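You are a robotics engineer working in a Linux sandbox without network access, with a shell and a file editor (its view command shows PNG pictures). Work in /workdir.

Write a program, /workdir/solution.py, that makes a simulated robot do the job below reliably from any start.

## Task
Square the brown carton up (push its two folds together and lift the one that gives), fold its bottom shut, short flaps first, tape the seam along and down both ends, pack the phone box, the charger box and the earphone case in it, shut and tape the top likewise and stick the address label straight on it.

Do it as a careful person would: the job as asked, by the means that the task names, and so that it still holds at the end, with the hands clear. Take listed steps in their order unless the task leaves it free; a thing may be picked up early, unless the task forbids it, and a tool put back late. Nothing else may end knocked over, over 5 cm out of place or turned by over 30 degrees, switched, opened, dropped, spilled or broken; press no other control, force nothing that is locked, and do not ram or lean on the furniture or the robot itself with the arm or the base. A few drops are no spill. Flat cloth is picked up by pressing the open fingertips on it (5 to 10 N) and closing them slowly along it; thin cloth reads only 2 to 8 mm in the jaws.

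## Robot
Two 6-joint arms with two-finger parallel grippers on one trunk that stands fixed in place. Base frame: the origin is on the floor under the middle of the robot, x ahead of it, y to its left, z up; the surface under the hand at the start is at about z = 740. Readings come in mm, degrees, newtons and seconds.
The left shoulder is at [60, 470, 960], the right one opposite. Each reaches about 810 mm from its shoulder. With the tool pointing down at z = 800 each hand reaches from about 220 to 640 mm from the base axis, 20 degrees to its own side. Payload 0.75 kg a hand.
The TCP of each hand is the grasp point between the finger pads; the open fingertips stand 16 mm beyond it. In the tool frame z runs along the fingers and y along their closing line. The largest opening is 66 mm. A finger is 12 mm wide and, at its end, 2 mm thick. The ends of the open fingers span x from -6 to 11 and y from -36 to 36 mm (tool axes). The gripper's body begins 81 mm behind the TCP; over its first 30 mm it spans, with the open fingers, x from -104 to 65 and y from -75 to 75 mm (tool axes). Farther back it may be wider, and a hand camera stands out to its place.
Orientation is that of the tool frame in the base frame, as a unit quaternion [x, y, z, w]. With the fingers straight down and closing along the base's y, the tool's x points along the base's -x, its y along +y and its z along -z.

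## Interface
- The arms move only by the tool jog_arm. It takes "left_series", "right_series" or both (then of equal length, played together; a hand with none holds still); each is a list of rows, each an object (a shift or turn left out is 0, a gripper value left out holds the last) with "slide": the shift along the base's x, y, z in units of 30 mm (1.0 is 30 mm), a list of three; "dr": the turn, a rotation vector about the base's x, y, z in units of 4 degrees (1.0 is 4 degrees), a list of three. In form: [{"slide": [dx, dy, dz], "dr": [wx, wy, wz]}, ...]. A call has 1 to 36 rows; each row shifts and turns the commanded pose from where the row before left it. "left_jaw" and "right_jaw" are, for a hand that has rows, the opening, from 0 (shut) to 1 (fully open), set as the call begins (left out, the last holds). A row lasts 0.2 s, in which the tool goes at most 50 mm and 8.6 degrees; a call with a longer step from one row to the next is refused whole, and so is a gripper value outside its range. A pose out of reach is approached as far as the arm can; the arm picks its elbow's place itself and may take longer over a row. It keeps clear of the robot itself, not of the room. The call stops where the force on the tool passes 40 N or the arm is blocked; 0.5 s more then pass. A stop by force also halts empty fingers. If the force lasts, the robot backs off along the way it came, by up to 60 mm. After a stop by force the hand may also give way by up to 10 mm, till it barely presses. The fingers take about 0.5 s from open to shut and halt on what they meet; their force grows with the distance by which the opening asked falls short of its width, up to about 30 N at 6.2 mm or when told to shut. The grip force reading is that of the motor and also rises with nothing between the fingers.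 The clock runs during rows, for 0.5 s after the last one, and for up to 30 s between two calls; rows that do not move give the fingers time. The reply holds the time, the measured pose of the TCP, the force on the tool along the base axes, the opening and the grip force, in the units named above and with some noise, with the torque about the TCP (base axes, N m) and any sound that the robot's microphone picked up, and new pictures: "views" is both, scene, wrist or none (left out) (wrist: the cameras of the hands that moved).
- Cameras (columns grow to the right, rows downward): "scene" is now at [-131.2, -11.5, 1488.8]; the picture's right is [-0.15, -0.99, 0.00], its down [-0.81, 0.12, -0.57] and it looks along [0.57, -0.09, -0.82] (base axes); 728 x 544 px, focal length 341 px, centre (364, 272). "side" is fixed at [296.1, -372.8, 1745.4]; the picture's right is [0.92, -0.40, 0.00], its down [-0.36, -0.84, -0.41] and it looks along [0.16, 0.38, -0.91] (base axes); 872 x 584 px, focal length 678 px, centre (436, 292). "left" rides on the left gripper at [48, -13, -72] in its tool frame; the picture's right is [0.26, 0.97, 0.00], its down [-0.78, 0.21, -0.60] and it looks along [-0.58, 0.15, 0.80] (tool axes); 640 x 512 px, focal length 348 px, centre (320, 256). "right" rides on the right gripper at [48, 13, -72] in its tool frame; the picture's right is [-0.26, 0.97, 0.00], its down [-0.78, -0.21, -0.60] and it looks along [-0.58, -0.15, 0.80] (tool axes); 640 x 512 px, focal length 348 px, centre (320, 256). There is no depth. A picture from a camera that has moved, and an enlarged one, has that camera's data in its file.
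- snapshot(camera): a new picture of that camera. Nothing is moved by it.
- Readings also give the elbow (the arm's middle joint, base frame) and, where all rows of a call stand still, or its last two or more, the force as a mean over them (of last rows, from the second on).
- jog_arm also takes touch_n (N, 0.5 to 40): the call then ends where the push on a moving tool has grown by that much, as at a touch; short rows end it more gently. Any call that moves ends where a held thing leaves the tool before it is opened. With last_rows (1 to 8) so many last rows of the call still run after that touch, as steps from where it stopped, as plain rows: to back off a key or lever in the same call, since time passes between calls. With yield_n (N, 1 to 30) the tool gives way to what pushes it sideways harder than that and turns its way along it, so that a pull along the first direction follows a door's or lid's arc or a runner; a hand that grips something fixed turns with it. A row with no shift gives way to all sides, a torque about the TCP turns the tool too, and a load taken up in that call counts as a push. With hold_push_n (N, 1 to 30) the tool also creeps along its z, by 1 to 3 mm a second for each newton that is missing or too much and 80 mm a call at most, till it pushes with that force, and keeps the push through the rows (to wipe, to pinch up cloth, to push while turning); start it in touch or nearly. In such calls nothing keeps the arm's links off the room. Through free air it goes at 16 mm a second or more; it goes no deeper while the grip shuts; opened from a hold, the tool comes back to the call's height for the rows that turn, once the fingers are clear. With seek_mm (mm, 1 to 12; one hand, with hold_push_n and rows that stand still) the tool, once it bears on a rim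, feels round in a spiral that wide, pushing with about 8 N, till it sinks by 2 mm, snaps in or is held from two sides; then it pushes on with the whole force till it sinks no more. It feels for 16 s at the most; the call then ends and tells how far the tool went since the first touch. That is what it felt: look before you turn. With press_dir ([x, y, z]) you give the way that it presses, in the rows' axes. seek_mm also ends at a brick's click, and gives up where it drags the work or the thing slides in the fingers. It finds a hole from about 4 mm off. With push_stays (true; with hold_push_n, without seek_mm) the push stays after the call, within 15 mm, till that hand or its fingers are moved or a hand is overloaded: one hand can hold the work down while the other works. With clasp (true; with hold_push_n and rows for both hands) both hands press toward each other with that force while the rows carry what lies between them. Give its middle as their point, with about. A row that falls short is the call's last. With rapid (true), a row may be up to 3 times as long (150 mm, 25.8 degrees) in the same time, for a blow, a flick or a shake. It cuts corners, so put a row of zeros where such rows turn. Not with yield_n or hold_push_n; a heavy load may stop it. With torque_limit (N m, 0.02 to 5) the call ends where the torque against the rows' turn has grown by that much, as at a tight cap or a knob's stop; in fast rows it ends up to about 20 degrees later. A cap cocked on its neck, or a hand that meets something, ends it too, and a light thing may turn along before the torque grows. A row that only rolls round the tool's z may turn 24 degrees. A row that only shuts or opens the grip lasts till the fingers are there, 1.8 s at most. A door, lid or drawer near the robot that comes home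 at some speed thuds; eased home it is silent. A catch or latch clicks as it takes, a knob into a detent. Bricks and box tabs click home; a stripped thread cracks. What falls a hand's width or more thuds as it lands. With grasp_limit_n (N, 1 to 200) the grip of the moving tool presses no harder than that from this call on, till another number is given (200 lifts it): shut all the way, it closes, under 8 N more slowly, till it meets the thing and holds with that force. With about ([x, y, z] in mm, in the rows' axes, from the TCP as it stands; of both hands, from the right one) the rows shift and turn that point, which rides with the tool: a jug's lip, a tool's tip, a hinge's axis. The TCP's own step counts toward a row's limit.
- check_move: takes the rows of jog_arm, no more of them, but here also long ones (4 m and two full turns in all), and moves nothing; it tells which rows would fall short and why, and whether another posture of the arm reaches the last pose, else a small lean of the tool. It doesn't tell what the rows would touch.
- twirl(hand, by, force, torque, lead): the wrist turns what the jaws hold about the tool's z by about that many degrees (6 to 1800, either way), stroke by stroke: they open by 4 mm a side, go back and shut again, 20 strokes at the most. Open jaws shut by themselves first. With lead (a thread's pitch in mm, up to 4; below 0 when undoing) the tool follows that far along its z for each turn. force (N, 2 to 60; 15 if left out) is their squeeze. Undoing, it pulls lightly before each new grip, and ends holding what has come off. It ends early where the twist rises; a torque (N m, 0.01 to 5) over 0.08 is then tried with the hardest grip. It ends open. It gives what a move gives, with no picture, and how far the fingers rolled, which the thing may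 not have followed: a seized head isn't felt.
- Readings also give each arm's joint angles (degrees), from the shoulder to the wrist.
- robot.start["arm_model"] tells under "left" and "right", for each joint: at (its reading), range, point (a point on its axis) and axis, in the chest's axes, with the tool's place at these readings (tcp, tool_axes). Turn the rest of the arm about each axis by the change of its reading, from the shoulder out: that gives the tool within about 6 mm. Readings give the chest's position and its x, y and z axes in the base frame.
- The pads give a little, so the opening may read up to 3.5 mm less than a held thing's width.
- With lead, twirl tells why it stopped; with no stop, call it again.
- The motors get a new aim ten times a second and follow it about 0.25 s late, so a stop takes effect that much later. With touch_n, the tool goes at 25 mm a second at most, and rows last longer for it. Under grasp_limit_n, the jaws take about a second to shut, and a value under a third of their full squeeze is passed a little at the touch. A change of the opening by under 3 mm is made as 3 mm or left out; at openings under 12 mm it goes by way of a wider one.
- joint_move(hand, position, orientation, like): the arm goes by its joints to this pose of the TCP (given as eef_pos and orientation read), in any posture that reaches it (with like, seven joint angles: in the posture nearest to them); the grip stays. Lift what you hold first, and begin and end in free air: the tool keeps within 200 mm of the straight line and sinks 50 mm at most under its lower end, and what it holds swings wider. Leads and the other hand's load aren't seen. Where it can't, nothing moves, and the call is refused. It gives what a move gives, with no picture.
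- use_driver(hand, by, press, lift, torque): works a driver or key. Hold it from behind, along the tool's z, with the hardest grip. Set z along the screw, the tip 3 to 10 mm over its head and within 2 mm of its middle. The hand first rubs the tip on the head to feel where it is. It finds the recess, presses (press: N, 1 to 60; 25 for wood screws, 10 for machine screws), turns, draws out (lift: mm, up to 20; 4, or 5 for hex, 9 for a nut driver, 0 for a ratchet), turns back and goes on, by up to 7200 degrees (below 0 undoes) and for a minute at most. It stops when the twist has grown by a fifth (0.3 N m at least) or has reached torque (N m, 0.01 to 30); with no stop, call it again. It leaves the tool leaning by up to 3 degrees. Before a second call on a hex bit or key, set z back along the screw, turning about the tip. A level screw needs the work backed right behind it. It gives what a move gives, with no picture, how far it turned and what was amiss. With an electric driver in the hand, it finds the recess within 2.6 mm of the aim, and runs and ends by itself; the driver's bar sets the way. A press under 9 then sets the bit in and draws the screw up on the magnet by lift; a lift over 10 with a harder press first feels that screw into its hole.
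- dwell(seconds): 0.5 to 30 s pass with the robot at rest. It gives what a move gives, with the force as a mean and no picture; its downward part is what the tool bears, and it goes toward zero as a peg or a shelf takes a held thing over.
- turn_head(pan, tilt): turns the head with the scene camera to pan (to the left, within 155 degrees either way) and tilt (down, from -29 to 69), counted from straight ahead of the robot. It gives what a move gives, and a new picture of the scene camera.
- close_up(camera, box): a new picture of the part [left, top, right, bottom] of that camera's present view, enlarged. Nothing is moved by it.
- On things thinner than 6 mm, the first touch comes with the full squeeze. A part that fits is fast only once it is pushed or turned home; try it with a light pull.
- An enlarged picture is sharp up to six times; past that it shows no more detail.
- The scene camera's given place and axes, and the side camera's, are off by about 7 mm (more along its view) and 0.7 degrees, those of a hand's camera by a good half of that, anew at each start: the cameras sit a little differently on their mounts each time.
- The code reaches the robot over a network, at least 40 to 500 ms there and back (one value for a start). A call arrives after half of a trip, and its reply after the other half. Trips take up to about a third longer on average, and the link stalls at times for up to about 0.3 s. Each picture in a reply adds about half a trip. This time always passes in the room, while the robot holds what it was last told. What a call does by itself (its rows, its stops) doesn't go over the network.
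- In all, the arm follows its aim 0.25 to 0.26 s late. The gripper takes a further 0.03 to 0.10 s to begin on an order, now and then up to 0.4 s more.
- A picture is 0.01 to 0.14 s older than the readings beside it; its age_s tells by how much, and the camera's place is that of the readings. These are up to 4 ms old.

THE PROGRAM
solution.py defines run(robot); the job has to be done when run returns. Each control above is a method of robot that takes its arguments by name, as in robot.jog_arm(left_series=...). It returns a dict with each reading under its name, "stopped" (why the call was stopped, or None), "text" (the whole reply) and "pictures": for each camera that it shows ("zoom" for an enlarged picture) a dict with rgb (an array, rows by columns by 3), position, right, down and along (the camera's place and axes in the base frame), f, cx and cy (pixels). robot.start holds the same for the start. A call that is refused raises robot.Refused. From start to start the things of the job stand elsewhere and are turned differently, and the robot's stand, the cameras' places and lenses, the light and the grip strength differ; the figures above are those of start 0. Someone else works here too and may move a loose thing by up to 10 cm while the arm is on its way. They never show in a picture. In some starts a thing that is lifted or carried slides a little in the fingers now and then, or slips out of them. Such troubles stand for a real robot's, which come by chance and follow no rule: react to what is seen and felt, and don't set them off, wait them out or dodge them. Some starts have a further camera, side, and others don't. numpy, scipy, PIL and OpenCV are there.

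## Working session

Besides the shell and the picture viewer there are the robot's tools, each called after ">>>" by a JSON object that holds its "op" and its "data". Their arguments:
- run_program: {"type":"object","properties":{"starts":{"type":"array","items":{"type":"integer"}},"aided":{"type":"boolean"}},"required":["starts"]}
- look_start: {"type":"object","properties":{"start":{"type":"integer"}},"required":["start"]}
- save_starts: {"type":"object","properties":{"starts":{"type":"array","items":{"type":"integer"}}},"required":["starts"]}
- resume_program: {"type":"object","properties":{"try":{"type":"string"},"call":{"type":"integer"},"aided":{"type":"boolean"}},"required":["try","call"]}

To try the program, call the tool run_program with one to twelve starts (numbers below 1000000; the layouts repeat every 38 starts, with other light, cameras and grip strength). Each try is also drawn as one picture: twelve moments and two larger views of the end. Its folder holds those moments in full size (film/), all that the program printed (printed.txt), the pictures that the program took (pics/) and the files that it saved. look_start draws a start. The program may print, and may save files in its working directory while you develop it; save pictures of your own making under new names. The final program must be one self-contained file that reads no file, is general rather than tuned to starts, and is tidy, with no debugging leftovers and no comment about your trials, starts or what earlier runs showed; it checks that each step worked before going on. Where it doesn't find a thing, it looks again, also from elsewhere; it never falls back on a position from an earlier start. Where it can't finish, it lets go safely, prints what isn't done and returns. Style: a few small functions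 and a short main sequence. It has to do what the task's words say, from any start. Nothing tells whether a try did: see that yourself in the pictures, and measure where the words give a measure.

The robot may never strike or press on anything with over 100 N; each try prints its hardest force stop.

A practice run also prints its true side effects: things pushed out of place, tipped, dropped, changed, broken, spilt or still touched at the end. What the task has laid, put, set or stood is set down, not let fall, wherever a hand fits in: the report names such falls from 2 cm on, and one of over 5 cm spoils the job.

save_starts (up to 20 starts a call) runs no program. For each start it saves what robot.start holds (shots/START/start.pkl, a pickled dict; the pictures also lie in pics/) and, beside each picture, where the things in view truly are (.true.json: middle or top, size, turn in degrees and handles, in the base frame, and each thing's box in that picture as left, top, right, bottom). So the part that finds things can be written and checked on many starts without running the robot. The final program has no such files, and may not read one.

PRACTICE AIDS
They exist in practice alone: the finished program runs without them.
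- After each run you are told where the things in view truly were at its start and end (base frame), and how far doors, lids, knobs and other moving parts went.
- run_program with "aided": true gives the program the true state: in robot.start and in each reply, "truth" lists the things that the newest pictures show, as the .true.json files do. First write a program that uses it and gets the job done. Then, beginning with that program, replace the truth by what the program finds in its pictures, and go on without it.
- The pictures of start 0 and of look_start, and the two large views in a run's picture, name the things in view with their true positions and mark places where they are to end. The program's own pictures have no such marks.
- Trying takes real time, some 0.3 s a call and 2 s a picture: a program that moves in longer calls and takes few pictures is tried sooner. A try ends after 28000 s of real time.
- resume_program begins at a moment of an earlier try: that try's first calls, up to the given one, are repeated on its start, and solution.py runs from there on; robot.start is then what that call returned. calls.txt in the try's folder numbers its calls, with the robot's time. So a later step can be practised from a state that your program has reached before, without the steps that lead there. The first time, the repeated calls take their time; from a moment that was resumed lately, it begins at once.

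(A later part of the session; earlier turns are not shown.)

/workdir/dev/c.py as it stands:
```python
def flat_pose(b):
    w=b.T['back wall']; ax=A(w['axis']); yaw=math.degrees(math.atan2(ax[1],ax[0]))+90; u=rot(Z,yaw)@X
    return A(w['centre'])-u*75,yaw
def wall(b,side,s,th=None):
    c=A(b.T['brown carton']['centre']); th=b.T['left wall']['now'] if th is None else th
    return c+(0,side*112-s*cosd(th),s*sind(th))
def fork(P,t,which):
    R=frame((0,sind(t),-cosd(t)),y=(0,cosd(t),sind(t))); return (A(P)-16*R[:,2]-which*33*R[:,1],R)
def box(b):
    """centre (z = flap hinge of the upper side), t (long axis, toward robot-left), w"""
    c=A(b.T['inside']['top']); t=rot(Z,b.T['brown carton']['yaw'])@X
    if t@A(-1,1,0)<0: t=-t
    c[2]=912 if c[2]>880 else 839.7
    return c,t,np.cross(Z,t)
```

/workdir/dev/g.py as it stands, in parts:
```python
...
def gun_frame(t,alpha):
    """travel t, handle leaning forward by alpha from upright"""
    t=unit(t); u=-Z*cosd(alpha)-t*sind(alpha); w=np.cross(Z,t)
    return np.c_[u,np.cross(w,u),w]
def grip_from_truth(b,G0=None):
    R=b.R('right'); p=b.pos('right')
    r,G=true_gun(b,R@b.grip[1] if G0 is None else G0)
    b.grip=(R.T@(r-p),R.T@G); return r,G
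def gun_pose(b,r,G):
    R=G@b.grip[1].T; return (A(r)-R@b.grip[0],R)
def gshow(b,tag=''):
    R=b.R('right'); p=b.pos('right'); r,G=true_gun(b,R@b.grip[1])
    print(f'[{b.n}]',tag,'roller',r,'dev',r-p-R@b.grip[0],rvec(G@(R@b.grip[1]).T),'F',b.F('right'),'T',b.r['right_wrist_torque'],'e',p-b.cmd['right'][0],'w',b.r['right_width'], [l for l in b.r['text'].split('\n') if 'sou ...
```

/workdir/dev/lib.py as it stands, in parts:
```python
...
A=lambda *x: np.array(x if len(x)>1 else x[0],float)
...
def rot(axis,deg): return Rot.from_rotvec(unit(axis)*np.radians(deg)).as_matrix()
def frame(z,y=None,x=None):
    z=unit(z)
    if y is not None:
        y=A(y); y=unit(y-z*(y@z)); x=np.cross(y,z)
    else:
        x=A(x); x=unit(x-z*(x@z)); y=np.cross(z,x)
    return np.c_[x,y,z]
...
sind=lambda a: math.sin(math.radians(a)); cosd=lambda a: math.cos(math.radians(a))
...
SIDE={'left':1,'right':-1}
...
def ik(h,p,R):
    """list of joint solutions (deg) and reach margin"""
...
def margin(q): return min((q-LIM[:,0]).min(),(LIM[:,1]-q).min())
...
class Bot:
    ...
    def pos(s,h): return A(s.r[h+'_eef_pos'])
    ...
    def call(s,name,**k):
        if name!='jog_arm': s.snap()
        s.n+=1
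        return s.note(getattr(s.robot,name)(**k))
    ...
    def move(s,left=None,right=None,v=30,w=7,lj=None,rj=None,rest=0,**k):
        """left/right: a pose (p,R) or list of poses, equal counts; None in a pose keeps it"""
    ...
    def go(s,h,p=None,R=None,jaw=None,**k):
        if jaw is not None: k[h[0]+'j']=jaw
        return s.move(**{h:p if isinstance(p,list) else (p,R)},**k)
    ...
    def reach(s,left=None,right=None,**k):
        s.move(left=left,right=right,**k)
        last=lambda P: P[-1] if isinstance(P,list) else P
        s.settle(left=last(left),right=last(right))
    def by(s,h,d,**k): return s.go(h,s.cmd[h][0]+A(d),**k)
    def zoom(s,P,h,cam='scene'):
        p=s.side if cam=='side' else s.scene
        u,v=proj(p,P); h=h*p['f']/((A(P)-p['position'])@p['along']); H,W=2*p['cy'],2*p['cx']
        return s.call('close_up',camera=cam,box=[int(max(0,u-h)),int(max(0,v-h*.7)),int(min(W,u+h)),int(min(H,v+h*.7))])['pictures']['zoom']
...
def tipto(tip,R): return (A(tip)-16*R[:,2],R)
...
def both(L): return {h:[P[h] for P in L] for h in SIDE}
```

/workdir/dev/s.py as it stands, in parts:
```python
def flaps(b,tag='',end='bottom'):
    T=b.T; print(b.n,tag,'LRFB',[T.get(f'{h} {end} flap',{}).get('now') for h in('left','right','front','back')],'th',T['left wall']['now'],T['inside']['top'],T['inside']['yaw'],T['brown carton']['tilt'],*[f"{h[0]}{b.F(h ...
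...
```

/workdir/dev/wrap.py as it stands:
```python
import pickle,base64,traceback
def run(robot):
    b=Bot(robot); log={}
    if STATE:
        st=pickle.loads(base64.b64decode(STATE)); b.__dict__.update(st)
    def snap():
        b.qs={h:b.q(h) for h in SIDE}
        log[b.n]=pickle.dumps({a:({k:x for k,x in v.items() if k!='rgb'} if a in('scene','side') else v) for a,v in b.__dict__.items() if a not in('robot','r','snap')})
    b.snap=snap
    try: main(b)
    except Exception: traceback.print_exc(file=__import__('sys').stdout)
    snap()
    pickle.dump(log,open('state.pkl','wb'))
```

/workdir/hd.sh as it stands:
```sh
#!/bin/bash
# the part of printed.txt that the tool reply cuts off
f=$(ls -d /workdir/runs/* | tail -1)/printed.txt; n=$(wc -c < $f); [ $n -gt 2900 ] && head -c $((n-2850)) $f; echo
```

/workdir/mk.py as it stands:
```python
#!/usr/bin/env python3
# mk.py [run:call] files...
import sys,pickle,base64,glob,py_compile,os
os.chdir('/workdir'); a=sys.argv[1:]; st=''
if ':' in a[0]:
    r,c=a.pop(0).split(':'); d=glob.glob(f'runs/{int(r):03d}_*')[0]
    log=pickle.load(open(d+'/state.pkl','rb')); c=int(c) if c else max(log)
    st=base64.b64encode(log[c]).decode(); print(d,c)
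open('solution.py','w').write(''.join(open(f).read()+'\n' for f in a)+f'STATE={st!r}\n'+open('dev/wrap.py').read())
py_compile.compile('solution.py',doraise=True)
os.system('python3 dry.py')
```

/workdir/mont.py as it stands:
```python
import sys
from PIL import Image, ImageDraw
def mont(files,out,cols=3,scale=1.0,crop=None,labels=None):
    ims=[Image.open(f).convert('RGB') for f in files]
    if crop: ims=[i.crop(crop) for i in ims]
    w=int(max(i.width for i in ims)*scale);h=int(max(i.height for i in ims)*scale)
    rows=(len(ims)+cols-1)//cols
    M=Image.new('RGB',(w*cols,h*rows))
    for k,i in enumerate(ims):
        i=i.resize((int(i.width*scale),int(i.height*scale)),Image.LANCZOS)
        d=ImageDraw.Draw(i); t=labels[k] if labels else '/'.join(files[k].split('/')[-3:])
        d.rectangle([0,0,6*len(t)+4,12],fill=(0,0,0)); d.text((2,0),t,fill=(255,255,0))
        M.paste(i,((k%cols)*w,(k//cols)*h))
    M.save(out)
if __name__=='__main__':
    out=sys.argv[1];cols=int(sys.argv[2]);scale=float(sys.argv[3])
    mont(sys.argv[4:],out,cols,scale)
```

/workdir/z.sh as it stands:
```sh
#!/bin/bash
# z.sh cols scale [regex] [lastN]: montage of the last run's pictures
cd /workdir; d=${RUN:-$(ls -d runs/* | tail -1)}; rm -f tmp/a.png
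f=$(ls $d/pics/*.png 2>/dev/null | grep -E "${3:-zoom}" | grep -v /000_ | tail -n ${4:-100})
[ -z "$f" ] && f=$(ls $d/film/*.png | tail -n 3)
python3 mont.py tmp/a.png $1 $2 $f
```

View /workdir/tmp/a.png

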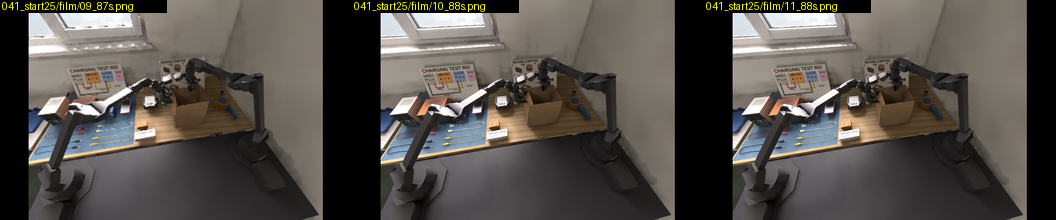

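```bash
cd /workdir; cat dev/e14.py dev/e16.py dev/e4.py; cat > dev/e18.py <<'E'
def main(b):
    c,t,w=box(b); c[2]=908; print(c,t,b.cmd)
    def Q(s,a,r=48,lean=25,o=0):
        n=s*t; z=-n*sind(lean)-Z*cosd(lean); R=frame(z,x=-n)
        return tipto(c+n*110+(Z*cosd(a)-n*sind(a))*r+(Z*sind(a)+n*cosd(a))*(6+o),R)
    P=lambda a,**k:{'left':Q(1,a,**k),'right':Q(-1,a,**k)}
    b.move(**{h:(b.cmd[h][0]*(1,1,0)+Z*1050,None) for h in SIDE})
    b.move(**{h:(p+Z*100,R) for h,(p,R) in P(45).items()},lj=0,rj=0)
    b.reach(**P(45,o=10)); flaps(b,'over')
    for a in (70,100,130,150,165):
        b.move(**both([P(a-15),P(a)]),v=8); flaps(b,a)
    b.zoom(c,250)
    b.call('dwell',seconds=30); flaps(b,'dwelt')
    b.move(**both([P(a) for a in (140,120,100,80,50)]),v=20); flaps(b,'rel')
    b.move(**{h:(b.cmd[h][0]*(1,1,0)+Z*1050,None) for h in SIDE}); flaps(b,'up'); b.zoom(c,250)
E
./mk.py 33:70 dev/lib.py dev/c.py dev/s.py dev/e18.py
```

```text
def main(b):
    V=A(420,-130,900)
    c,t,w=box(b)
    R=frame(-Z+0.3*t,x=-t); P=c+w*77-t*0+Z*48
    b.move(left=[(b.cmd['left'][0]+(0,80,60),None),((300,200,1050),None)],right=[(b.cmd['right'][0]+(0,-20,50),None),(P+Z*60-18*t,frame(-Z+0.3*t,x=t))])
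    R=frame(-Z+0.3*t,x=t)
    b.reach(right=(P,R),v=15); b.by('right',(0,0,0),jaw=0,rest=3); b.carton('pinch')
    b.by('right',(0,0,25),v=10); G=rot(Z,135-math.degrees(math.atan2(t[1],t[0]))); c2=A(430,-100,912)
    b.go('right',c2+G@(P-c)+Z*25,G@R,v=15,w=5); b.by('right',(0,0,-25),v=6); b.carton('set')
    b.by('right',(0,0,0),jaw=1,rest=3); b.by('right',(10,-10,70),v=15); b.carton('free'); b.zoom(V,250)
    if 'DRY' in globals(): b.T['inside']['top']=[430,-100,906]; b.T['brown carton']['yaw']=135
    c,t,w=box(b)
    def Q(h,a,o=0,r=58):
        s=SIDE[h]; n=-s*w      # outward normal of that hand's flap: left takes the far-left one
        R=frame((0.1,-1,-0.8),x=-Z) if s>0 else frame(-Z-n*1.1,x=-Z)
        return tipto(c+n*75+(Z*cosd(a)-n*sind(a))*r+(Z*sind(a)+n*cosd(a))*(6+o),R)
    b.move(left=[Q('left',0,50,100),Q('left',0,20)],right=[Q('right',0,50,120),Q('right',0,20)],lj=0,rj=1)
    for a0 in(0,30,60):
        b.move(**{h:[Q(h,a) for a in range(a0,a0+31,5)] for h in SIDE},v=15); b.carton(str(a0+30)); b.show(); b.zoom(V,250)
    b.move(**{h:[Q(h,a) for a in range(90,24,-15)] for h in SIDE},v=25); b.carton('rel')
    b.zoom(V,250);b.zoom(V,250,'side')
def main(b):
    V=A(420,-130,900)
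    c,t,w=box(b); c[2]=908
    def Q(h,a,o=0,r=60,lean=48,roll=False,err=0):
        n=SIDE[h]*t; z=-n*sind(lean)-Z*cosd(lean); R=frame(z,x=-X) if roll else frame(z,x=Z)
        return tipto(c+n*110+(Z*cosd(a)-n*sind(a))*r+(Z*sind(a)+n*cosd(a))*(6+o)+X*SIDE[h]*err,rot(Z,-err)@R)
    f=lambda tag:print(b.n,tag,[b.T[h+' bottom flap']['now'] for h in SIDE],b.T['left wall']['now'],b.T['inside']['top'],b.T['inside']['yaw'],*[f"{b.F(h)}{b.pos(h)-b.cmd[h][0]}" for h in SIDE])
    def sweep(L,**k): b.move(**{h:[Q(h,a,r=r,**k) for a,r in L] for h in SIDE},v=15)
    b.move(left=[Q('left',0,50,60),Q('left',0,50,60),Q('left',0,20)],right=[((430,-330,1060),None),Q('right',0,50,110),Q('right',0,20)],lj=1,rj=1)
    for a in (8,16,24,32,50): sweep([(a,60-a/7)],err=6); f(a)
    sweep([(a,60-a/7) for a in range(55,126,5)]); f('125'); b.zoom(V,250)
    for dw in (0,1,2):
        for i in range(dw): b.call('dwell',seconds=30)
        f('held'); sweep([(a,45) for a in (110,90,70,50,30)]); f('rel')
        if dw<2: sweep([(a,60-a/7) for a in range(50,126,15)])
    b.move(**{h:Q(h,40,10,45,lean=30,roll=True) for h in SIDE},lj=0,rj=0); f('rolled')
    sweep([(a,42) for a in range(60,151,10)],lean=25,roll=True); f('150'); b.zoom(V,250)
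    sweep([(a,42) for a in range(150,39,-20)],lean=30,roll=True); f('rel'); b.zoom(V,250)
def gun(b,tag=''):
    t=b.T['blue tape gun']; R=b.R('right'); p=b.pos('right')
    print(f'[{b.n}]',tag,'gun',t['centre'],t['yaw'],t['tilt'],'in tool: c',R.T@(A(t['centre'])-p),'h',R.T@(A(t['handles'][0])-p),'F',b.F('right'),'T',b.r['right_wrist_torque'],'w',b.r['right_width'],b.r['right_grip_force'],'e',p-b.cmd['right'][0])
def main(b):
    b.head(-25,45)
    t=b.T['blue tape gun']; u=rot(Z,t['yaw'])@X; v=np.cross(Z,u); a=30
    R=frame(-Z*cosd(a)+u*sind(a),y=v); P=A(t['handles'][0])+u*35-Z*3
    b.go('left',(300,300,1050),DOWN)
    b.go('right',P-R[:,2]*120,R,jaw=1); b.call('snapshot',camera='right')
    b.reach(right=(P,R),v=15); gun(b,'open'); b.call('snapshot',camera='right')
    b.by('right',(0,0,0),jaw=0,rest=5); gun(b,'shut'); b.call('snapshot',camera='right')
    b.by('right',(0,0,60),v=8,rest=2); gun(b,'lift'); b.call('snapshot',camera='right')
    b.zoom((464,-543,820),200)
    b.by('right',(0,100,150),v=15,rest=2); gun(b,'lift')
    G=np.c_[u,v,Z]; Rg=G.T@R
    G2=np.c_[-Z,X,np.cross(-Z,X)]
    b.go('right',(520,-330,1020),G2@Rg,v=15,w=5,rest=2); gun(b,'up'); b.call('snapshot',camera='right')
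    b.zoom((500,-330,900),260); b.zoom((500,-330,900),260,'side')
    print(b.q('right'))
UNREACH 71 left joint [ 336.9   42.3 1057.1] [ 53.    2.4  94.9   9.9  48.3 166.9] [ 56.1   8.2  86.2   3.2  52.9 177.9] line [192]
UNREACH 71 right reach [ 471.9 -156.4 1059.5] -1 line [192]
UNREACH 72 left joint [ 354.   -35.4 1037.5] [ 62.5  32.7  45.4  -8.3  78.3 199.5] [ 62.6  31.1  52.7  -8.5  72.7 200.4] line [193]
UNREACH 72 right reach [ 484.  -156.6 1037.5] -1 line [193]
UNREACH 73 left joint [353.4 -34.8 963.5] [ 62.8  30.1  67.7  -9.6  58.9 203.1] [ 62.6  31.1  66.7  -9.6  58.8 202.9] line [195]
UNREACH 74 left joint [366.6 -47.2 938.6] [ 62.   35.2  63.3  -9.4  58.  202.3] [ 62.   35.9  63.3  -9.4  57.4 202.4] line [195]
UNREACH 75 left joint [368.1 -48.5 913.9] [ 61.8  37.4  64.2  -9.6  54.9 202.7] [ 61.9  37.5  65.4  -9.8  53.8 203. ] line [195]
UNREACH 76 left joint [361.5 -42.4 892.8] [ 62.1  37.1  69.4 -10.4  50.1 204.1] [ 62.2  36.8  70.6 -10.6  49.3 204.5] line [195]
UNREACH 77 left joint [355.  -36.3 883.9] [ 62.5  35.7  74.4 -11.2  46.7 205.6] [ 62.5  35.7  74.4 -11.2  46.7 205.6] line [195]
UNREACH 80 left joint [353.2 -34.7 883.6] [ 63.   34.2  78.4 -11.9  44.3 206.8] [ 62.6  35.3  75.2 -11.3  46.3 205.8] line [198]
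UNREACH 81 left joint [357.7 -38.8 981. ] [ 62.4  32.6  65.4  -9.5  58.7 202.6] [ 62.4  32.   61.9  -9.1  62.7 201.9] line [199]
UNREACH 81 right reach [ 480.3 -153.2 1050. ] -5 line [199]
dry done
runs/033_start25 70
```

```bash
cd /workdir; cat > dev/e18.py <<'E'
def main(b):
    c,t,w=box(b); c[2]=908; print(c,t)
    def Q(s,a,r=48,o=0):
        n=s*t; z=-n*sind(20)-Z*cosd(20); R=frame(z,x=t)
        return tipto(c+n*110+(Z*cosd(a)-n*sind(a))*r+(Z*sind(a)+n*cosd(a))*(6+o),R)
    P=lambda a,**k:{'left':Q(1,a,**k),'right':Q(-1,a,**k)}
    b.move(**{h:(p+Z*50+SIDE[h]*t*60,R) for h,(p,R) in P(45).items()},lj=0,rj=0)
    b.reach(**P(45,o=10)); flaps(b,'over')
    for a in (70,100,130,150,165):
        b.move(**both([P(a-15),P(a)]),v=8); flaps(b,a)
    b.zoom(c,250)
    b.call('dwell',seconds=30); flaps(b,'dwelt')
    b.move(**both([P(a) for a in (140,120,100,80,50)]),v=20); flaps(b,'rel')
    b.move(**{h:(p+Z*50+SIDE[h]*t*60,R) for h,(p,R) in P(45).items()}); flaps(b,'up'); b.zoom(c,250)
E
./mk.py 33:70 dev/lib.py dev/c.py dev/s.py dev/e18.py
```

```text
UNREACH 70 right reach [ 512.3 -192.5 1013. ] 3 line [191]
UNREACH 80 right reach [ 525.6 -195.4 1011.2] -6 line [198]
dry done
runs/033_start25 70
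```

```bash
cd /workdir; sed -i 's/p+Z\*50+SIDE\[h\]\*t\*60/p+Z*30+SIDE[h]*t*40/g' dev/e18.py; ./mk.py 33:70 dev/lib.py dev/c.py dev/s.py dev/e18.py
```

```text
dry done
runs/033_start25 70
```

>>> {"op": "resume_program", "data": {"try": "033_start25", "call": 70, "aided": true}}

```text
start 25: the program ran to its end; ended at 204 s after 15 calls; force stops 0; side effects: none; picture: runs/042_start25/film.png
truly, at the start (base frame, mm): brown carton middle [430.0, -145.0, 742.0], turned -90.0 degrees; phone box middle [320.0, 80.0, 757.0], turned -88.0 degrees; brown carton inside top [388.0, -145.0, 818.0], turned -90.0 degrees; charger box middle [396.0, 152.0, 757.0], turned 4.0 degrees; earphone case middle [604.0, -40.0, 752.0], turned -114.0 degrees; address label middle [585.0, 80.0, 815.0], turned -90.0 degrees; brown carton back wall middle [430.0, -295.0, 751.0], turned to 178.0 degrees (shut 90.0, open 0.0); brown carton back top flap middle [516.0, -295.0, 751.0], turned to 0.0 degrees (shut 90.0, open 0.0); brown carton back bottom flap middle [344.0, -295.0, 751.0], turned to 0.0 degrees (shut 90.0, open 0.0); brown carton front top flap middle [516.0, -145.0, 742.0], turned to 0.0 degrees (shut 90.0, open 0.0); brown carton left wall middle [430.0, -110.0, 748.0], turned to 2.0 degrees (shut 90.0, open 0.0); brown carton left top flap middle [512.0, -110.0, 748.0], turned to 0.0 degrees (shut 90.0, open 0.0); brown carton front bottom flap middle [344.0, -145.0, 742.0], turned to 0.0 degrees (shut 90.0, open 0.0); brown carton left bottom flap middle [348.0, -110.0, 748.0], turned to 0.0 degrees (shut 90.0, open 0.0); blue tape gun middle [464.0, -543.0, 769.0], turned 5.0 degrees; yellow test lead middle [325.0, 336.0, 743.0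]
truly, at the end (base frame, mm): brown carton middle [367.0, -148.0, 864.0], turned -42.0 degrees; phone box middle [306.0, 128.0, 757.0], turned -88.0 degrees; brown carton inside top [419.0, -91.0, 906.0], turned -42.0 degrees; charger box middle [396.0, 152.0, 757.0], turned 4.0 degrees; earphone case middle [604.0, -40.0, 752.0], turned -114.0 degrees; address label middle [585.0, 80.0, 815.0], turned -90.0 degrees; brown carton left bottom flap middle [366.0, -45.0, 906.0], turned to 93.9 degrees (shut 90.0, open 0.0); brown carton right bottom flap middle [477.0, -142.0, 905.0], turned to 94.9 degrees (shut 90.0, open 0.0); brown carton left wall middle [339.0, -18.0, 864.0], turned to 87.4 degrees (shut 90.0, open 0.0); brown carton right wall middle [504.0, -169.0, 864.0], turned to 87.4 degrees (shut 90.0, open 0.0); brown carton front bottom flap middle [366.0, -149.0, 950.0], turned to -1.4 degrees (shut 90.0, open 0.0); brown carton back bottom flap middle [480.0, -34.0, 950.0], turned to -10.1 degrees (shut 90.0, open 0.0); brown carton back wall middle [475.0, -39.0, 864.0], turned to 92.6 degrees (shut 90.0, open 0.0); brown carton left top flap middle [339.0, -18.0, 782.0], turned to -0.2 degrees (shut 90.0, open 0.0); brown carton right top flap middle [504.0, -169.0, 782.0], turned to -0.0 degrees (shut 90.0, open 0.0); brown carton front top flap middle [367.0, -148.0, 778.0], turned to 1.0 degrees (shut 90.0, open 0.0)
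truly, parts that move: brown carton back wall turns from 90 (shut) to 0 (open) degrees: 178 at the start, 92.3 to 178 on the way, 92.6 at the end; brown carton back top flap turns from 90 (shut) to 0 (open) degrees: 0 at the start, 0 to 2.6 on the way, 2.6 at the end; brown carton back bottom flap turns from 90 (shut) to 0 (open) degrees: 0 at the start, -10.1 to 0 on the way, -10.1 at the end; brown carton front top flap turns from 90 (shut) to 0 (open) degrees: 0 at the start, -0.1 to 1.3 on the way, 1 at the end; brown carton left wall turns from 90 (shut) to 0 (open) degrees: 2 at the start, 2 to 87.7 on the way, 87.4 at the end; brown carton left top flap turns from 90 (shut) to 0 (open) degrees: 0 at the start, -0.2 to 0 on the way, -0.2 at the end; brown carton front bottom flap turns from 90 (shut) to 0 (open) degrees: 0 at the start, -1.7 to 0 on the way, -1.4 at the end; brown carton left bottom flap turns from 90 (shut) to 0 (open) degrees: 0 at the start, 0 to 149.2 on the way, 93.9 at the end
[419. -96. 908.] [-0.7  0.7 -0. ]
75 over LRFB [60.2, 48.2, -1.4, -10.0] th 86.4 [419.0, -96.0, 906.0] -43.0 90 l[ 4. -8.  2.][-1.  0. -6.] r[12.  6.  2.][ 2.  4. -8.]
76 70 LRFB [62.7, 71.3, -1.7, -10.0] th 86.4 [420.0, -96.0, 906.0] -43.0 90 l[-8. 14.  1.][-4.  4. -0.] r[17.  9.  4.][ 6. -2. -7.]
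77 100 LRFB [95.2, 90.6, -1.4, -10.1] th 87.4 [422.0, -98.0, 906.0] -43.0 90 l[0. 1. 7.][-1.  0.  5.] r[6. 2. 6.][ 9. -5.  4.]
78 130 LRFB [138.9, 109.6, -1.5, -10.1] th 87.3 [419.0, -91.0, 906.0] -43.0 90 l[  8. -12.   2.][ 2.  3. -6.] r[-0.  1.  9.][ 1.  5. 14.]
79 150 LRFB [149.2, 134.2, -1.4, -10.1] th 86.9 [416.0, -88.0, 906.0] -43.0 90 l[  9. -15.   3.][ 6.  3. -3.] r[-8. -3.  4.][-6. 12.  7.]
80 165 LRFB [148.1, 138.1, -1.4, -10.1] th 87.6 [414.0, -82.0, 906.0] -43.0 90 l[ 13. -20.   4.][12.  1.  4.] r[-16.  -2.   7.][-14.  24.  12.]
82 dwelt LRFB [148.2, 138.1, -1.4, -10.1] th 87.7 [414.0, -80.0, 906.0] -43.0 90 l[  9. -10.   2.][11.  3.  4.] r[-6.  4.  9.][-14.  26.  12.]
83 rel LRFB [93.9, 94.9, -1.4, -10.1] th 87.4 [419.0, -91.0, 906.0] -42.0 90 l[  8. -14.  -0.][  2.   0. -16.] r[-10.  -6.  -3.][ 1.  4. -2.]
84 up LRFB [93.9, 94.9, -1.4, -10.1] th 87.4 [419.0, -91.0, 906.0] -42.0 90 l[  6. -13.   1.][  1.   0. -15.] r[-14.  -7.  -4.][ 2. -1. -0.]
```

```bash
cd /workdir; ./hd.sh; ./z.sh 3 0.7
```

```text
(no output)
```

View /workdir/tmp/a.png

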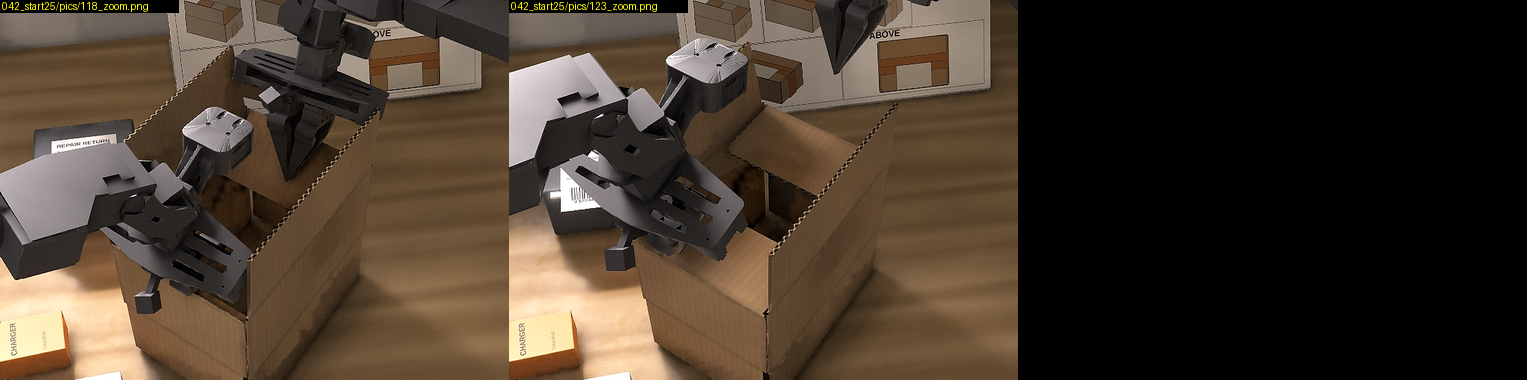

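```bash
cd /workdir
cat > dev/e19.py <<'E'
def main(b):
    c,t,w=box(b); V=c
    def Q(h,a,o=0,r=58):
        s=SIDE[h]; n=-s*w
        R=frame((0.1,-1,-0.8),x=-Z) if s>0 else frame(-Z-n*1.1,x=-Z)
        return tipto(c+n*75+(Z*cosd(a)-n*sind(a))*r+(Z*sind(a)+n*cosd(a))*(6+o),R)
    b.move(left=((310,100,1030),None),right=((480,-260,1010),None))
    b.move(left=[Q('left',-10,50,100),Q('left',-10,20)],right=[Q('right',0,50,120),Q('right',0,20)],lj=0,rj=1)
    for a0 in(0,30,60):
        b.move(**{h:[Q(h,a) for a in range(a0,a0+31,5)] for h in SIDE},v=15); flaps(b,a0+30)
    b.move(**{h:Q(h,90,-10) for h in SIDE},v=15); flaps(b,'press'); b.zoom(V,250)
    b.call('dwell',seconds=30)
    b.move(**{h:[Q(h,a) for a in range(90,24,-15)] for h in SIDE},v=25); flaps(b,'rel')
    b.move(left=(b.cmd['left'][0]+(0,20,40),None),right=((380,-380,1020),None))
    if 'DRY' not in globals(): c,t,w=box(b)
    R=frame(-Z-t,x=-Z); P=c+t*75
    b.reach(left=tipto(P+Z*70,R),lj=1); b.zoom(V,250)
    for z in (30,10,0,-8): b.go('left',*tipto(P+Z*z,R),v=10); flaps(b,z)
    b.zoom(V,250)
    g=b.T['blue tape gun']; u=rot(Z,g['yaw'])@X; v=np.cross(Z,u); a=30
    R=frame(-Z*cosd(a)+u*sind(a),y=v); P=A(g['handles'][0])+u*35-Z*3
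    b.go('right',P-R[:,2]*120,R,jaw=1)
    b.reach(right=(P,R),v=15); b.by('right',(0,0,0),jaw=0,rest=5)
    G0=np.c_[u,v,Z]; grip_from_truth(b,G0)
    b.by('right',(0,0,60),v=8,rest=2); grip_from_truth(b); gshow(b,'lift')
    b.by('right',(0,30,150),v=15,rest=2); grip_from_truth(b)
    for al in (-10,20,45,65):
        for d in (-130,0,130): print(al,d,ik('right',*gun_pose(b,c+t*d,gun_frame(t,al))))
E
./mk.py 42:84 dev/lib.py dev/c.py dev/s.py dev/g.py dev/e19.py
```

```text
dry done
runs/042_start25 84
```

>>> {"op": "resume_program", "data": {"try": "042_start25", "call": 84, "aided": true}}

```text
start 25: the program ran to its end; ended at 282 s after 26 calls; force stops 0; side effects: post carton back bottom is still touched; post carton front bottom is still touched; post gun is still touched; picture: runs/043_start25/film.png
truly, at the start (base frame, mm): brown carton middle [430.0, -145.0, 742.0], turned -90.0 degrees; phone box middle [320.0, 80.0, 757.0], turned -88.0 degrees; brown carton inside top [388.0, -145.0, 818.0], turned -90.0 degrees; charger box middle [396.0, 152.0, 757.0], turned 4.0 degrees; earphone case middle [604.0, -40.0, 752.0], turned -114.0 degrees; address label middle [585.0, 80.0, 815.0], turned -90.0 degrees; brown carton back wall middle [430.0, -295.0, 751.0], turned to 178.0 degrees (shut 90.0, open 0.0); brown carton back top flap middle [516.0, -295.0, 751.0], turned to 0.0 degrees (shut 90.0, open 0.0); brown carton back bottom flap middle [344.0, -295.0, 751.0], turned to 0.0 degrees (shut 90.0, open 0.0); brown carton front top flap middle [516.0, -145.0, 742.0], turned to 0.0 degrees (shut 90.0, open 0.0); brown carton left wall middle [430.0, -110.0, 748.0], turned to 2.0 degrees (shut 90.0, open 0.0); brown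 carton left top flap middle [512.0, -110.0, 748.0], turned to 0.0 degrees (shut 90.0, open 0.0); brown carton front bottom flap middle [344.0, -145.0, 742.0], turned to 0.0 degrees (shut 90.0, open 0.0); brown carton left bottom flap middle [348.0, -110.0, 748.0], turned to 0.0 degrees (shut 90.0, open 0.0); blue tape gun middle [464.0, -543.0, 769.0], turned 5.0 degrees; yellow test lead middle [325.0, 336.0, 743.0]
truly, at the end (base frame, mm): brown carton middle [392.0, -140.0, 864.0], turned -41.0 degrees; phone box middle [306.0, 128.0, 757.0], turned -88.0 degrees; brown carton inside top [442.0, -82.0, 906.0], turned -41.0 degrees; charger box middle [396.0, 152.0, 757.0], turned 4.0 degrees; earphone case middle [604.0, -40.0, 752.0], turned -114.0 degrees; address label middle [585.0, 80.0, 815.0], turned -90.0 degrees; brown carton left bottom flap middle [388.0, -37.0, 908.0], turned to 89.7 degrees (shut 90.0, open 0.0); brown carton left wall middle [361.0, -11.0, 864.0], turned to 87.4 degrees (shut 90.0, open 0.0); blue tape gun middle [455.0, -512.0, 954.0], turned 8.0 degrees; brown carton front bottom flap middle [417.0, -111.0, 912.0], turned to 90.0 degrees (shut 90.0, open 0.0); brown carton back bottom flap middle [473.0, -57.0, 913.0], turned to 88.6 degrees (shut 90.0, open 0.0); brown carton back wall middle [498.0, -28.0, 864.0], turned to 92.6 degrees (shut 90.0, open 0.0); brown carton left top flap middle [360.0, -10.0, 782.0], turned to -0.2 degrees (shut 90.0, open 0.0); brown carton right bottom flap middle [501.0, -131.0, 908.0], turned to 89.7 degrees (shut 90.0, open 0.0); brown carton front top flap middle [392.0, -139.0, 778.0], turned to 1.1 degrees (shut 90.0, open 0.0); brown carton back top flap middle [497.0, -29.0, 778.0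], turned to 1.8 degrees (shut 90.0, open 0.0)
truly, parts that move: brown carton back wall turns from 90 (shut) to 0 (open) degrees: 178 at the start, 92.3 to 178 on the way, 92.6 at the end; brown carton back top flap turns from 90 (shut) to 0 (open) degrees: 0 at the start, 0 to 2.6 on the way, 1.8 at the end; brown carton back bottom flap turns from 90 (shut) to 0 (open) degrees: 0 at the start, -10.1 to 90.3 on the way, 88.6 at the end; brown carton front top flap turns from 90 (shut) to 0 (open) degrees: 0 at the start, -0.1 to 1.3 on the way, 1.1 at the end; brown carton left wall turns from 90 (shut) to 0 (open) degrees: 2 at the start, 2 to 87.7 on the way, 87.4 at the end; brown carton left top flap turns from 90 (shut) to 0 (open) degrees: 0 at the start, -0.2 to 0 on the way, -0.2 at the end; brown carton front bottom flap turns from 90 (shut) to 0 (open) degrees: 0 at the start, -1.7 to 90.4 on the way, 90 at the end; brown carton left bottom flap turns from 90 (shut) to 0 (open) degrees: 0 at the start, 0 to 149.2 on the way, 89.7 at the end
0 l[ 3. -1. 11.][ 5.  1. 16.] r[ 2. -2.  8.][ 6.  3. 14.]
93 rel LRFB [89.7, 89.7, 53.2, 68.5] th 87.4 [442.0, -82.0, 906.0] -41.0 90 l[ 1. -2. -4.][ -4.  -3. -18.] r[ 6.  6. -3.][ 3.  3. -3.]
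99 30 LRFB [89.7, 89.5, 58.2, 58.5] th 87.4 [442.0, -82.0, 906.0] -41.0 90 l[-0. -1.  6.][ 1. -1.  7.] r[ 1.  0. -4.][1. 2. 1.]
100 10 LRFB [89.7, 89.4, 72.8, 72.7] th 87.4 [442.0, -82.0, 906.0] -41.0 90 l[ 0. -2.  9.][ 2. -2. 12.] r[ 2.  1. -2.][1. 2. 1.]
101 0 LRFB [89.7, 89.5, 81.9, 81.2] th 87.4 [442.0, -82.0, 906.0] -41.0 90 l[ 0. -3. 10.][ 2. -3. 15.] r[ 4.  1. -3.][1. 2. 1.]
102 -8 LRFB [89.7, 89.6, 88.1, 86.9] th 87.4 [442.0, -82.0, 906.0] -41.0 90 l[ 0. -1. 13.][ 2. -5. 18.] r[ 3.  2. -4.][1. 2. 1.]
[109] lift roller [ 600.8 -563.9  794.4] dev [-0.   0.  -0.1] [0. 0. 0.] F [  2.8  -0.6 -10. ] T [-0.27, 0.27, -0.14] e [-5.3  7.2 -6.9] w 21.7 
-10 -130 ([array([ 15.9,  19. ,  73.1,  43.8,  49.6, 137.6]), array([  15.9,   19. ,   73.1, -136.2,  -49.6,  -42.4])], 85.9382943215885)
-10 0 ([array([ 31.7,   7.9,  89. ,  34.9,  35.8, 151.2]), array([  31.7,    7.9,   89. , -145.1,  -35.8,  -28.8])], 133.98192257182768)
-10 130 ([array([  50.8,    4.5,   93.4,    9.1,   27.5, -175.9]), array([  50.8,    4.5,   93.4, -170.9,  -27.5,    4.1])], 148.89543959058585)
20 -130 ([array([ 36.2,   6.3,  90.8,  -2.1,  26.1, 161.4]), array([ 36.2,   6.3,  90.8, 177.9, -26.1, -18.6])], 139.8694370442883)
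20 0 ([array([  55.5,    4.9,   92.5,  -33.7,   31.9, -160.1]), array([ 55.5,   4.9,  92.5, 146.3, -31.9,  19.9])], 145.90129150995983)
20 130 ([array([  73.5,   11.7,   83.5,  -47. ,   45.4, -140.7]), array([ 73.5,  11.7,  83.5, 133. , -45.4,  39.3])], 116.19280379374425)
45 -130 ([array([  54.1,    7.3,  101.3,  -73.8,   30.3, -142. ]), array([ 54.1,   7.3, 101.3, 106.2, -30.3,  38. ])], 177.54053272744346)
45 0 ([array([  72.4,   13.1,   93.3,  -72. ,   47.6, -137.4]), array([ 72.4,  13.1,  93.3, 108. , -47.6,  42.6])], 148.3998452500722)
45 130 ([array([  86.7,   25.9,   73.6,  -67.6,   63.1, -139.3]), array([ 86.7,  25.9,  73.6, 112.4, -63.1,  40.7])], 87.32411356640648)
65 -130 ([array([  64.4,   16.1,  106.1, -100.7,   47.6, -125.2]), array([ 64.4,  16.1, 106.1,  79.3, -47.6,  54.8])], 195.7604263598995)
65 0 ([array([  80.7,   24.7,   92.3,  -88.1,   61.4, -132.9]), array([ 80.7,  24.7,  92.3,  91.9, -61.4,  47.1])], 144.99697665069607)
65 130 ([array([  92.8,   39.8,   65.7,  -79.5,   73.9, -143.8]), array([ 92.8,  39.8,  65.7, 100.5, -73.9,  36.2])], 66.96705055324867)
```

```bash
cd /workdir; ./hd.sh; ./z.sh 3 0.7
```

```text
87 30 LRFB [93.3, 90.9, 13.1, 15.1] th 87.4 [435.0, -85.0, 906.0] -40.0 90 l[4. 3. 3.][26. 22. -3.] r[-10. -10.   1.
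```

View /workdir/tmp/a.png

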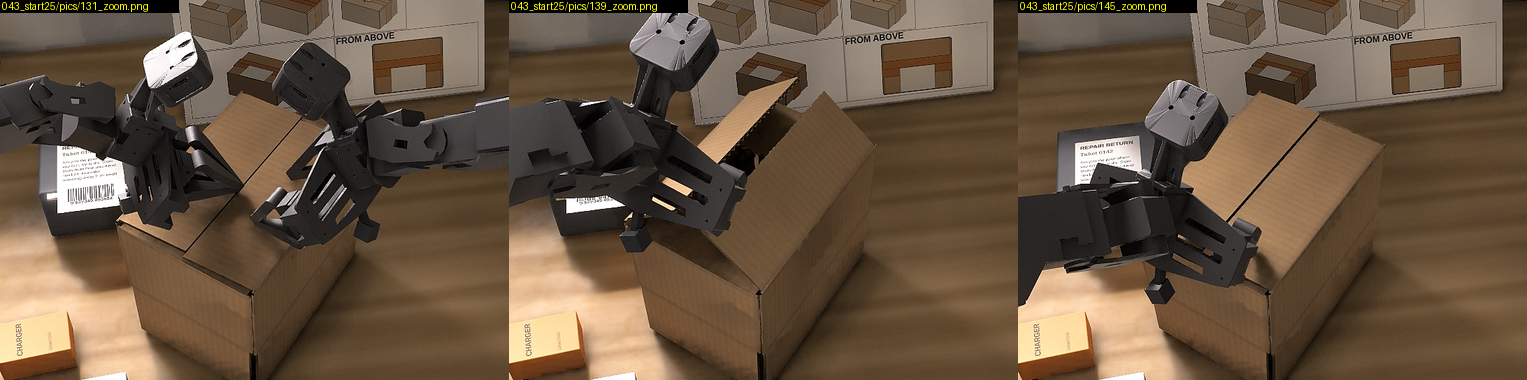

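```bash
cd /workdir
cat >> dev/lib.py <<'E'
def fk(h,q):
    s=SIDE[h]; M=np.diag([1,-s,1.]); up=90-q[1]-11.31; fo=90-q[1]-q[2]; B=rot(Z,q[0])
    w=B@A(305.9*cosd(up)+300*cosd(fo),0,305.9*sind(up)+300*sind(fo))
    T=B@rot(Y,-fo)@rot(X,q[3])@rot(Y,q[4])@rot(X,q[5]); R=np.c_[-T[:,2],T[:,1],T[:,0]]
    return M@(w+A(60,-470,960)+200*R[:,2]),M@R@M
def by_joints(b,h,p,R,flip=None):
    q0=b.q(h); qs=[q for q in ik(h,p,R)[0] if margin(q)>0]; q1=qs[0] if flip is None else ik(h,p,R)[0][flip]
    q0=min(ik(h,*b.cmd[h])[0],key=lambda c:np.abs(c-q0).sum()); n=int(np.abs(q1-q0).max()/8)+1
    return [fk(h,q0+(q1-q0)*(i+1)/n) for i in range(n)]
E
python3 - <<'E'
exec(open('/workdir/dev/lib.py').read())
for h in SIDE:
    q=A(20,10,80,30,40,100); P=fk(h,q); print(ik(h,*P))
E
cat > dev/e20.py <<'E'
def main(b):
    c,t,w=box(b); c[2]=916; print(c,t,b.q('right'))
    def P(d,z,al): return gun_pose(b,c+t*d+Z*z,gun_frame(t,al))
    def see(tag): gshow(b,tag); print('   ',b.T['inside']['top'],b.T['inside']['yaw'],[k for k in b.T if 'tape' in k])
    b.go('right',by_joints(b,'right',*P(-200,0,-10)),v=20,w=5); grip_from_truth(b); see('near')
    b.reach(right=P(-150,-55,-10),v=15); grip_from_truth(b); b.reach(right=P(-140,-55,-10),v=15); see('front'); V=c-t*113
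    b.zoom(V,150,'side'); b.zoom(V,200)
    off=b.cmd['right'][0]-b.pos('right'); Q=lambda *a:(P(*a)[0]+off,P(*a)[1])
    for d in (-125,-115,-105): b.go('right',*Q(d,-55,-10),v=5); see(d)
    b.zoom(V,150,'side')
    for z in (-25,0): b.go('right',*Q(-108,z,-10),v=5); see(z)
    b.go('right',*Q(-100,10,-5),v=5); see('edge')
    b.go('right',*Q(-60,5,0),v=5); see('top'); b.zoom(V,150,'side'); b.zoom(V,200)
E
./mk.py 43 dev/lib.py dev/c.py dev/s.py dev/g.py dev/e20.py
```

```text
([array([ 20.,  10.,  80.,  30.,  40., 100.]), array([  20.,   10.,   80., -150.,  -40.,  -80.])], 105.62429060489575)
([array([ 20.,  10.,  80.,  30.,  40., 100.]), array([  20.,   10.,   80., -150.,  -40.,  -80.])], 105.62429060489575)Traceback (most recent call last):
  File "/workdir/./mk.py", line 9, in <module>
    open('solution.py','w').write(''.join(open(f).read()+'\n' for f in a)+f'STATE={st!r}\n'+open('dev/wrap.py').read())
                                  ~~~~~~~^^^^^^^^^^^^^^^^^^^^^^^^^^^^^^^^
  File "/workdir/./mk.py", line 9, in <genexpr>
    open('solution.py','w').write(''.join(open(f).read()+'\n' for f in a)+f'STATE={st!r}\n'+open('dev/wrap.py').read())
                                          ~~~~^^^
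FileNotFoundError: [Errno 2] No such file or directory: '43'
```

```bash
cd /workdir; ./mk.py 43: dev/lib.py dev/c.py dev/s.py dev/g.py dev/e20.py
```

```text
UNREACH 112 right joint [ 660.3 -464.5  778.5] [ -2.3  42.6  95.  122.5  12.9 169.5] [ -2.8  44.2  93.7 119.3  11.7 177.3] line [226]
UNREACH 113 right joint [ 662.4 -466.   754. ] [ -4.1  47.7  90.5 106.4   9.7 199.5] [ -2.   47.5  89.6  92.7   7.3 219.7] line [226]
UNREACH 116 right reach [676.  -56.5 764.4] -32 line [229]
UNREACH 117 right reach [664.7 -46.6 764.4] -26 line [229]
UNREACH 118 right reach [657.1 -40.1 764.4] -23 line [229]
UNREACH 120 right reach [653.7 -37.1 768.7] -21 line [231]
UNREACH 121 right reach [655.6 -38.8 799.4] -21 line [231]
UNREACH 122 right reach [655.7 -38.8 823.6] -20 line [232]
UNREACH 123 right reach [652.4 -36.  831.7] -16 line [233]
dry done
runs/043_start25 110
```

```bash
cd /workdir; python3 - <<'E'
s=open('dev/g.py').read()
s=s.replace("def grip_from_truth(b,G0=None):\n","def grip_from_truth(b,G0=None):\n    if 'DRY' in globals() and G0 is None: return\n")
open('dev/g.py','w').write(s)
E
./mk.py 43: dev/lib.py dev/c.py dev/s.py dev/g.py dev/e20.py
```

```text
dry done
runs/043_start25 110
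```

>>> {"op": "resume_program", "data": {"try": "043_start25", "call": 110, "aided": true}}

```text
start 25: the program ran to its end; ended at 318 s after 21 calls; force stops 0; side effects: post carton back bottom is still touched; post carton front bottom is still touched; post gun is still touched; picture: runs/044_start25/film.png
truly, at the start (base frame, mm): brown carton middle [430.0, -145.0, 742.0], turned -90.0 degrees; phone box middle [320.0, 80.0, 757.0], turned -88.0 degrees; brown carton inside top [388.0, -145.0, 818.0], turned -90.0 degrees; charger box middle [396.0, 152.0, 757.0], turned 4.0 degrees; earphone case middle [604.0, -40.0, 752.0], turned -114.0 degrees; address label middle [585.0, 80.0, 815.0], turned -90.0 degrees; brown carton back wall middle [430.0, -295.0, 751.0], turned to 178.0 degrees (shut 90.0, open 0.0); brown carton back top flap middle [516.0, -295.0, 751.0], turned to 0.0 degrees (shut 90.0, open 0.0); brown carton back bottom flap middle [344.0, -295.0, 751.0], turned to 0.0 degrees (shut 90.0, open 0.0); brown carton front top flap middle [516.0, -145.0, 742.0], turned to 0.0 degrees (shut 90.0, open 0.0); brown carton left wall middle [430.0, -110.0, 748.0], turned to 2.0 degrees (shut 90.0, open 0.0); brown carton left top flap middle [512.0, -110.0, 748.0], turned to 0.0 degrees (shut 90.0, open 0.0); brown carton front bottom flap middle [344.0, -145.0, 742.0], turned to 0.0 degrees (shut 90.0, open 0.0); brown carton left bottom flap middle [348.0, -110.0, 748.0], turned to 0.0 degrees (shut 90.0, open 0.0); blue tape gun middle [464.0, -543.0, 769.0], turned 5.0 degrees; yellow test lead middle [325.0, 336.0, 743.0]
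truly, at the end (base frame, mm): brown carton middle [393.0, -138.0, 864.0], turned -41.0 degrees; phone box middle [306.0, 128.0, 757.0], turned -88.0 degrees; brown carton inside top [443.0, -80.0, 906.0], turned -41.0 degrees; charger box middle [396.0, 152.0, 757.0], turned 4.0 degrees; earphone case middle [604.0, -40.0, 752.0], turned -114.0 degrees; address label middle [585.0, 80.0, 815.0], turned -90.0 degrees; brown carton left bottom flap middle [389.0, -35.0, 908.0], turned to 89.8 degrees (shut 90.0, open 0.0); brown carton left wall middle [361.0, -9.0, 864.0], turned to 87.4 degrees (shut 90.0, open 0.0); blue tape gun middle [526.0, -159.0, 1068.0], turned -135.0 degrees; brown carton front bottom flap middle [418.0, -109.0, 912.0], turned to 90.2 degrees (shut 90.0, open 0.0); brown carton back bottom flap middle [473.0, -55.0, 913.0], turned to 88.9 degrees (shut 90.0, open 0.0); brown carton back wall middle [498.0, -26.0, 864.0], turned to 92.6 degrees (shut 90.0, open 0.0); brown carton left top flap middle [361.0, -9.0, 782.0], turned to -0.2 degrees (shut 90.0, open 0.0); brown carton right bottom flap middle [503.0, -129.0, 908.0], turned to 89.8 degrees (shut 90.0, open 0.0); brown carton front top flap middle [393.0, -138.0, 778.0], turned to 0.0 degrees (shut 90.0, open 0.0); brown carton back top flap middle [497.0, -28.0, 778.0], turned to 2.7 degrees (shut 90.0, open 0.0)
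truly, parts that move: brown carton back wall turns from 90 (shut) to 0 (open) degrees: 178 at the start, 92.6 to 178 on the way, 92.6 at the end; brown carton back top flap turns from 90 (shut) to 0 (open) degrees: 0 at the start, 0 to 2.7 on the way, 2.7 at the end; brown carton back bottom flap turns from 90 (shut) to 0 (open) degrees: 0 at the start, -10.1 to 90.3 on the way, 88.9 at the end; brown carton front top flap turns from 90 (shut) to 0 (open) degrees: 0 at the start, 0 to 1.3 on the way, 0 at the end; brown carton left wall turns from 90 (shut) to 0 (open) degrees: 2 at the start, 2 to 87.4 on the way, 87.4 at the end; brown carton left top flap turns from 90 (shut) to 0 (open) degrees: 0 at the start, -0.2 to 0 on the way, -0.2 at the end; brown carton front bottom flap turns from 90 (shut) to 0 (open) degrees: 0 at the start, -1.4 to 90.4 on the way, 90.2 at the end; brown carton left bottom flap turns from 90 (shut) to 0 (open) degrees: 0 at the start, 0 to 93.9 on the way, 89.8 at the end
[442. -82. 916.] [-0.8  0.7 -0. ] [-17.8 -12.5 128.   18.4  40.  -34.8]
[112] near roller [ 584.9 -220.7  906.5] dev [ 0.  0. -0.] [-0.   0.  -0.1] F [-17.   -1.7  -8.6] T [0.02, -0.15, -0.11] e [  3.9   3.  -10.8] w 21.7 
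    [442.0, -82.0, 906.0] -41.0 ['blue tape gun']
[119] front roller [ 532.4 -184.4  865.4] dev [-1.9 -1.5  0.8] [0.5 0.1 2.1] F [ 3.7  1.2 -9.9] T [0.14, -0.14, -0.16] e [  5.8   5.5 -28.3] w 21.7 
    [442.0, -82.0, 906.0] -41.0 ['blue tape gun']
[122] -125 roller [ 530.6 -179.2  866.4] dev [ 0.7 -0.9  0.2] [ 0.1 -0.4  1. ] F [17.6  3.1 -4.1] T [0.0, 0.08, 0.13] e [ 10.1  -0.2 -24.5] w 21.7 
    [442.0, -82.0, 906.0] -41.0 ['blue tape gun']
[123] -115 roller [ 527.4 -179.6  866.8] dev [-0.4  0.5  0.7] [0.3 0.1 0.6] F [17.4  2.5 -4.3] T [-0.12, -0.1, 0.07] e [ 13.3  -6.7 -23.5] w 21.7 
    [442.0, -82.0, 906.0] -41.0 ['blue tape gun']
[124] -105 roller [ 529.3 -181.2  865.1] dev [ 3.5 -0.8 -0.9] [-0.4 -1.  -0.5] F [17.   0.3 -3.4] T [-0.24, -0.13, 0.12] e [ 16.4 -11.9 -22.6] w 21.7 
    [442.0, -82.0, 906.0] -41.0 ['blue tape gun']
[126] -25 roller [ 529.  -182.2  888.7] dev [ 4.1 -1.9 -1.7] [-0.5 -1.4 -0. ] F [ 5.  -1.  -9.2] T [-0.15, -0.5, -0.12] e [ 14.3  -8.3 -28.3] w 21.7 
    [442.0, -82.0, 906.0] -41.0 ['blue tape gun']
[127] 0 roller [ 527.4 -180.1  914.7] dev [ 2.9 -2.4 -1. ] [-0.3 -1.   0.5] F [ 5.9 -0.7 -7.8] T [-0.1, -0.4, -0.07] e [ 14.5  -7.1 -28.4] w 21.7 
    [442.0, -82.0, 906.0] -41.0 ['blue tape gun']
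[128] edge roller [ 511.8 -160.1  932.2] dev [ 2.7 -3.  -1.2] [-0.4 -1.1  1.4] F [16.7  6.   1.1] T [0.05, 0.2, 0.09] e [ 10.8   4.1 -22.8] w 21.7 
    [443.0, -80.0, 906.0] -41.0 ['blue tape gun']
[129] top roller [ 479.1 -134.4  927.2] dev [ 1.5 -4.7 -1.4] [-0.8 -0.4  1.3] F [12.7  7.5 -0.5] T [0.01, 0.23, 0.07] e [  9.    6.4 -21.9] w 21.7 
    [443.0, -80.0, 906.0] -41.0 ['blue tape gun']
```

```bash
cd /workdir; ./hd.sh; ./z.sh 3 0.7
```

```text
(no output)
```

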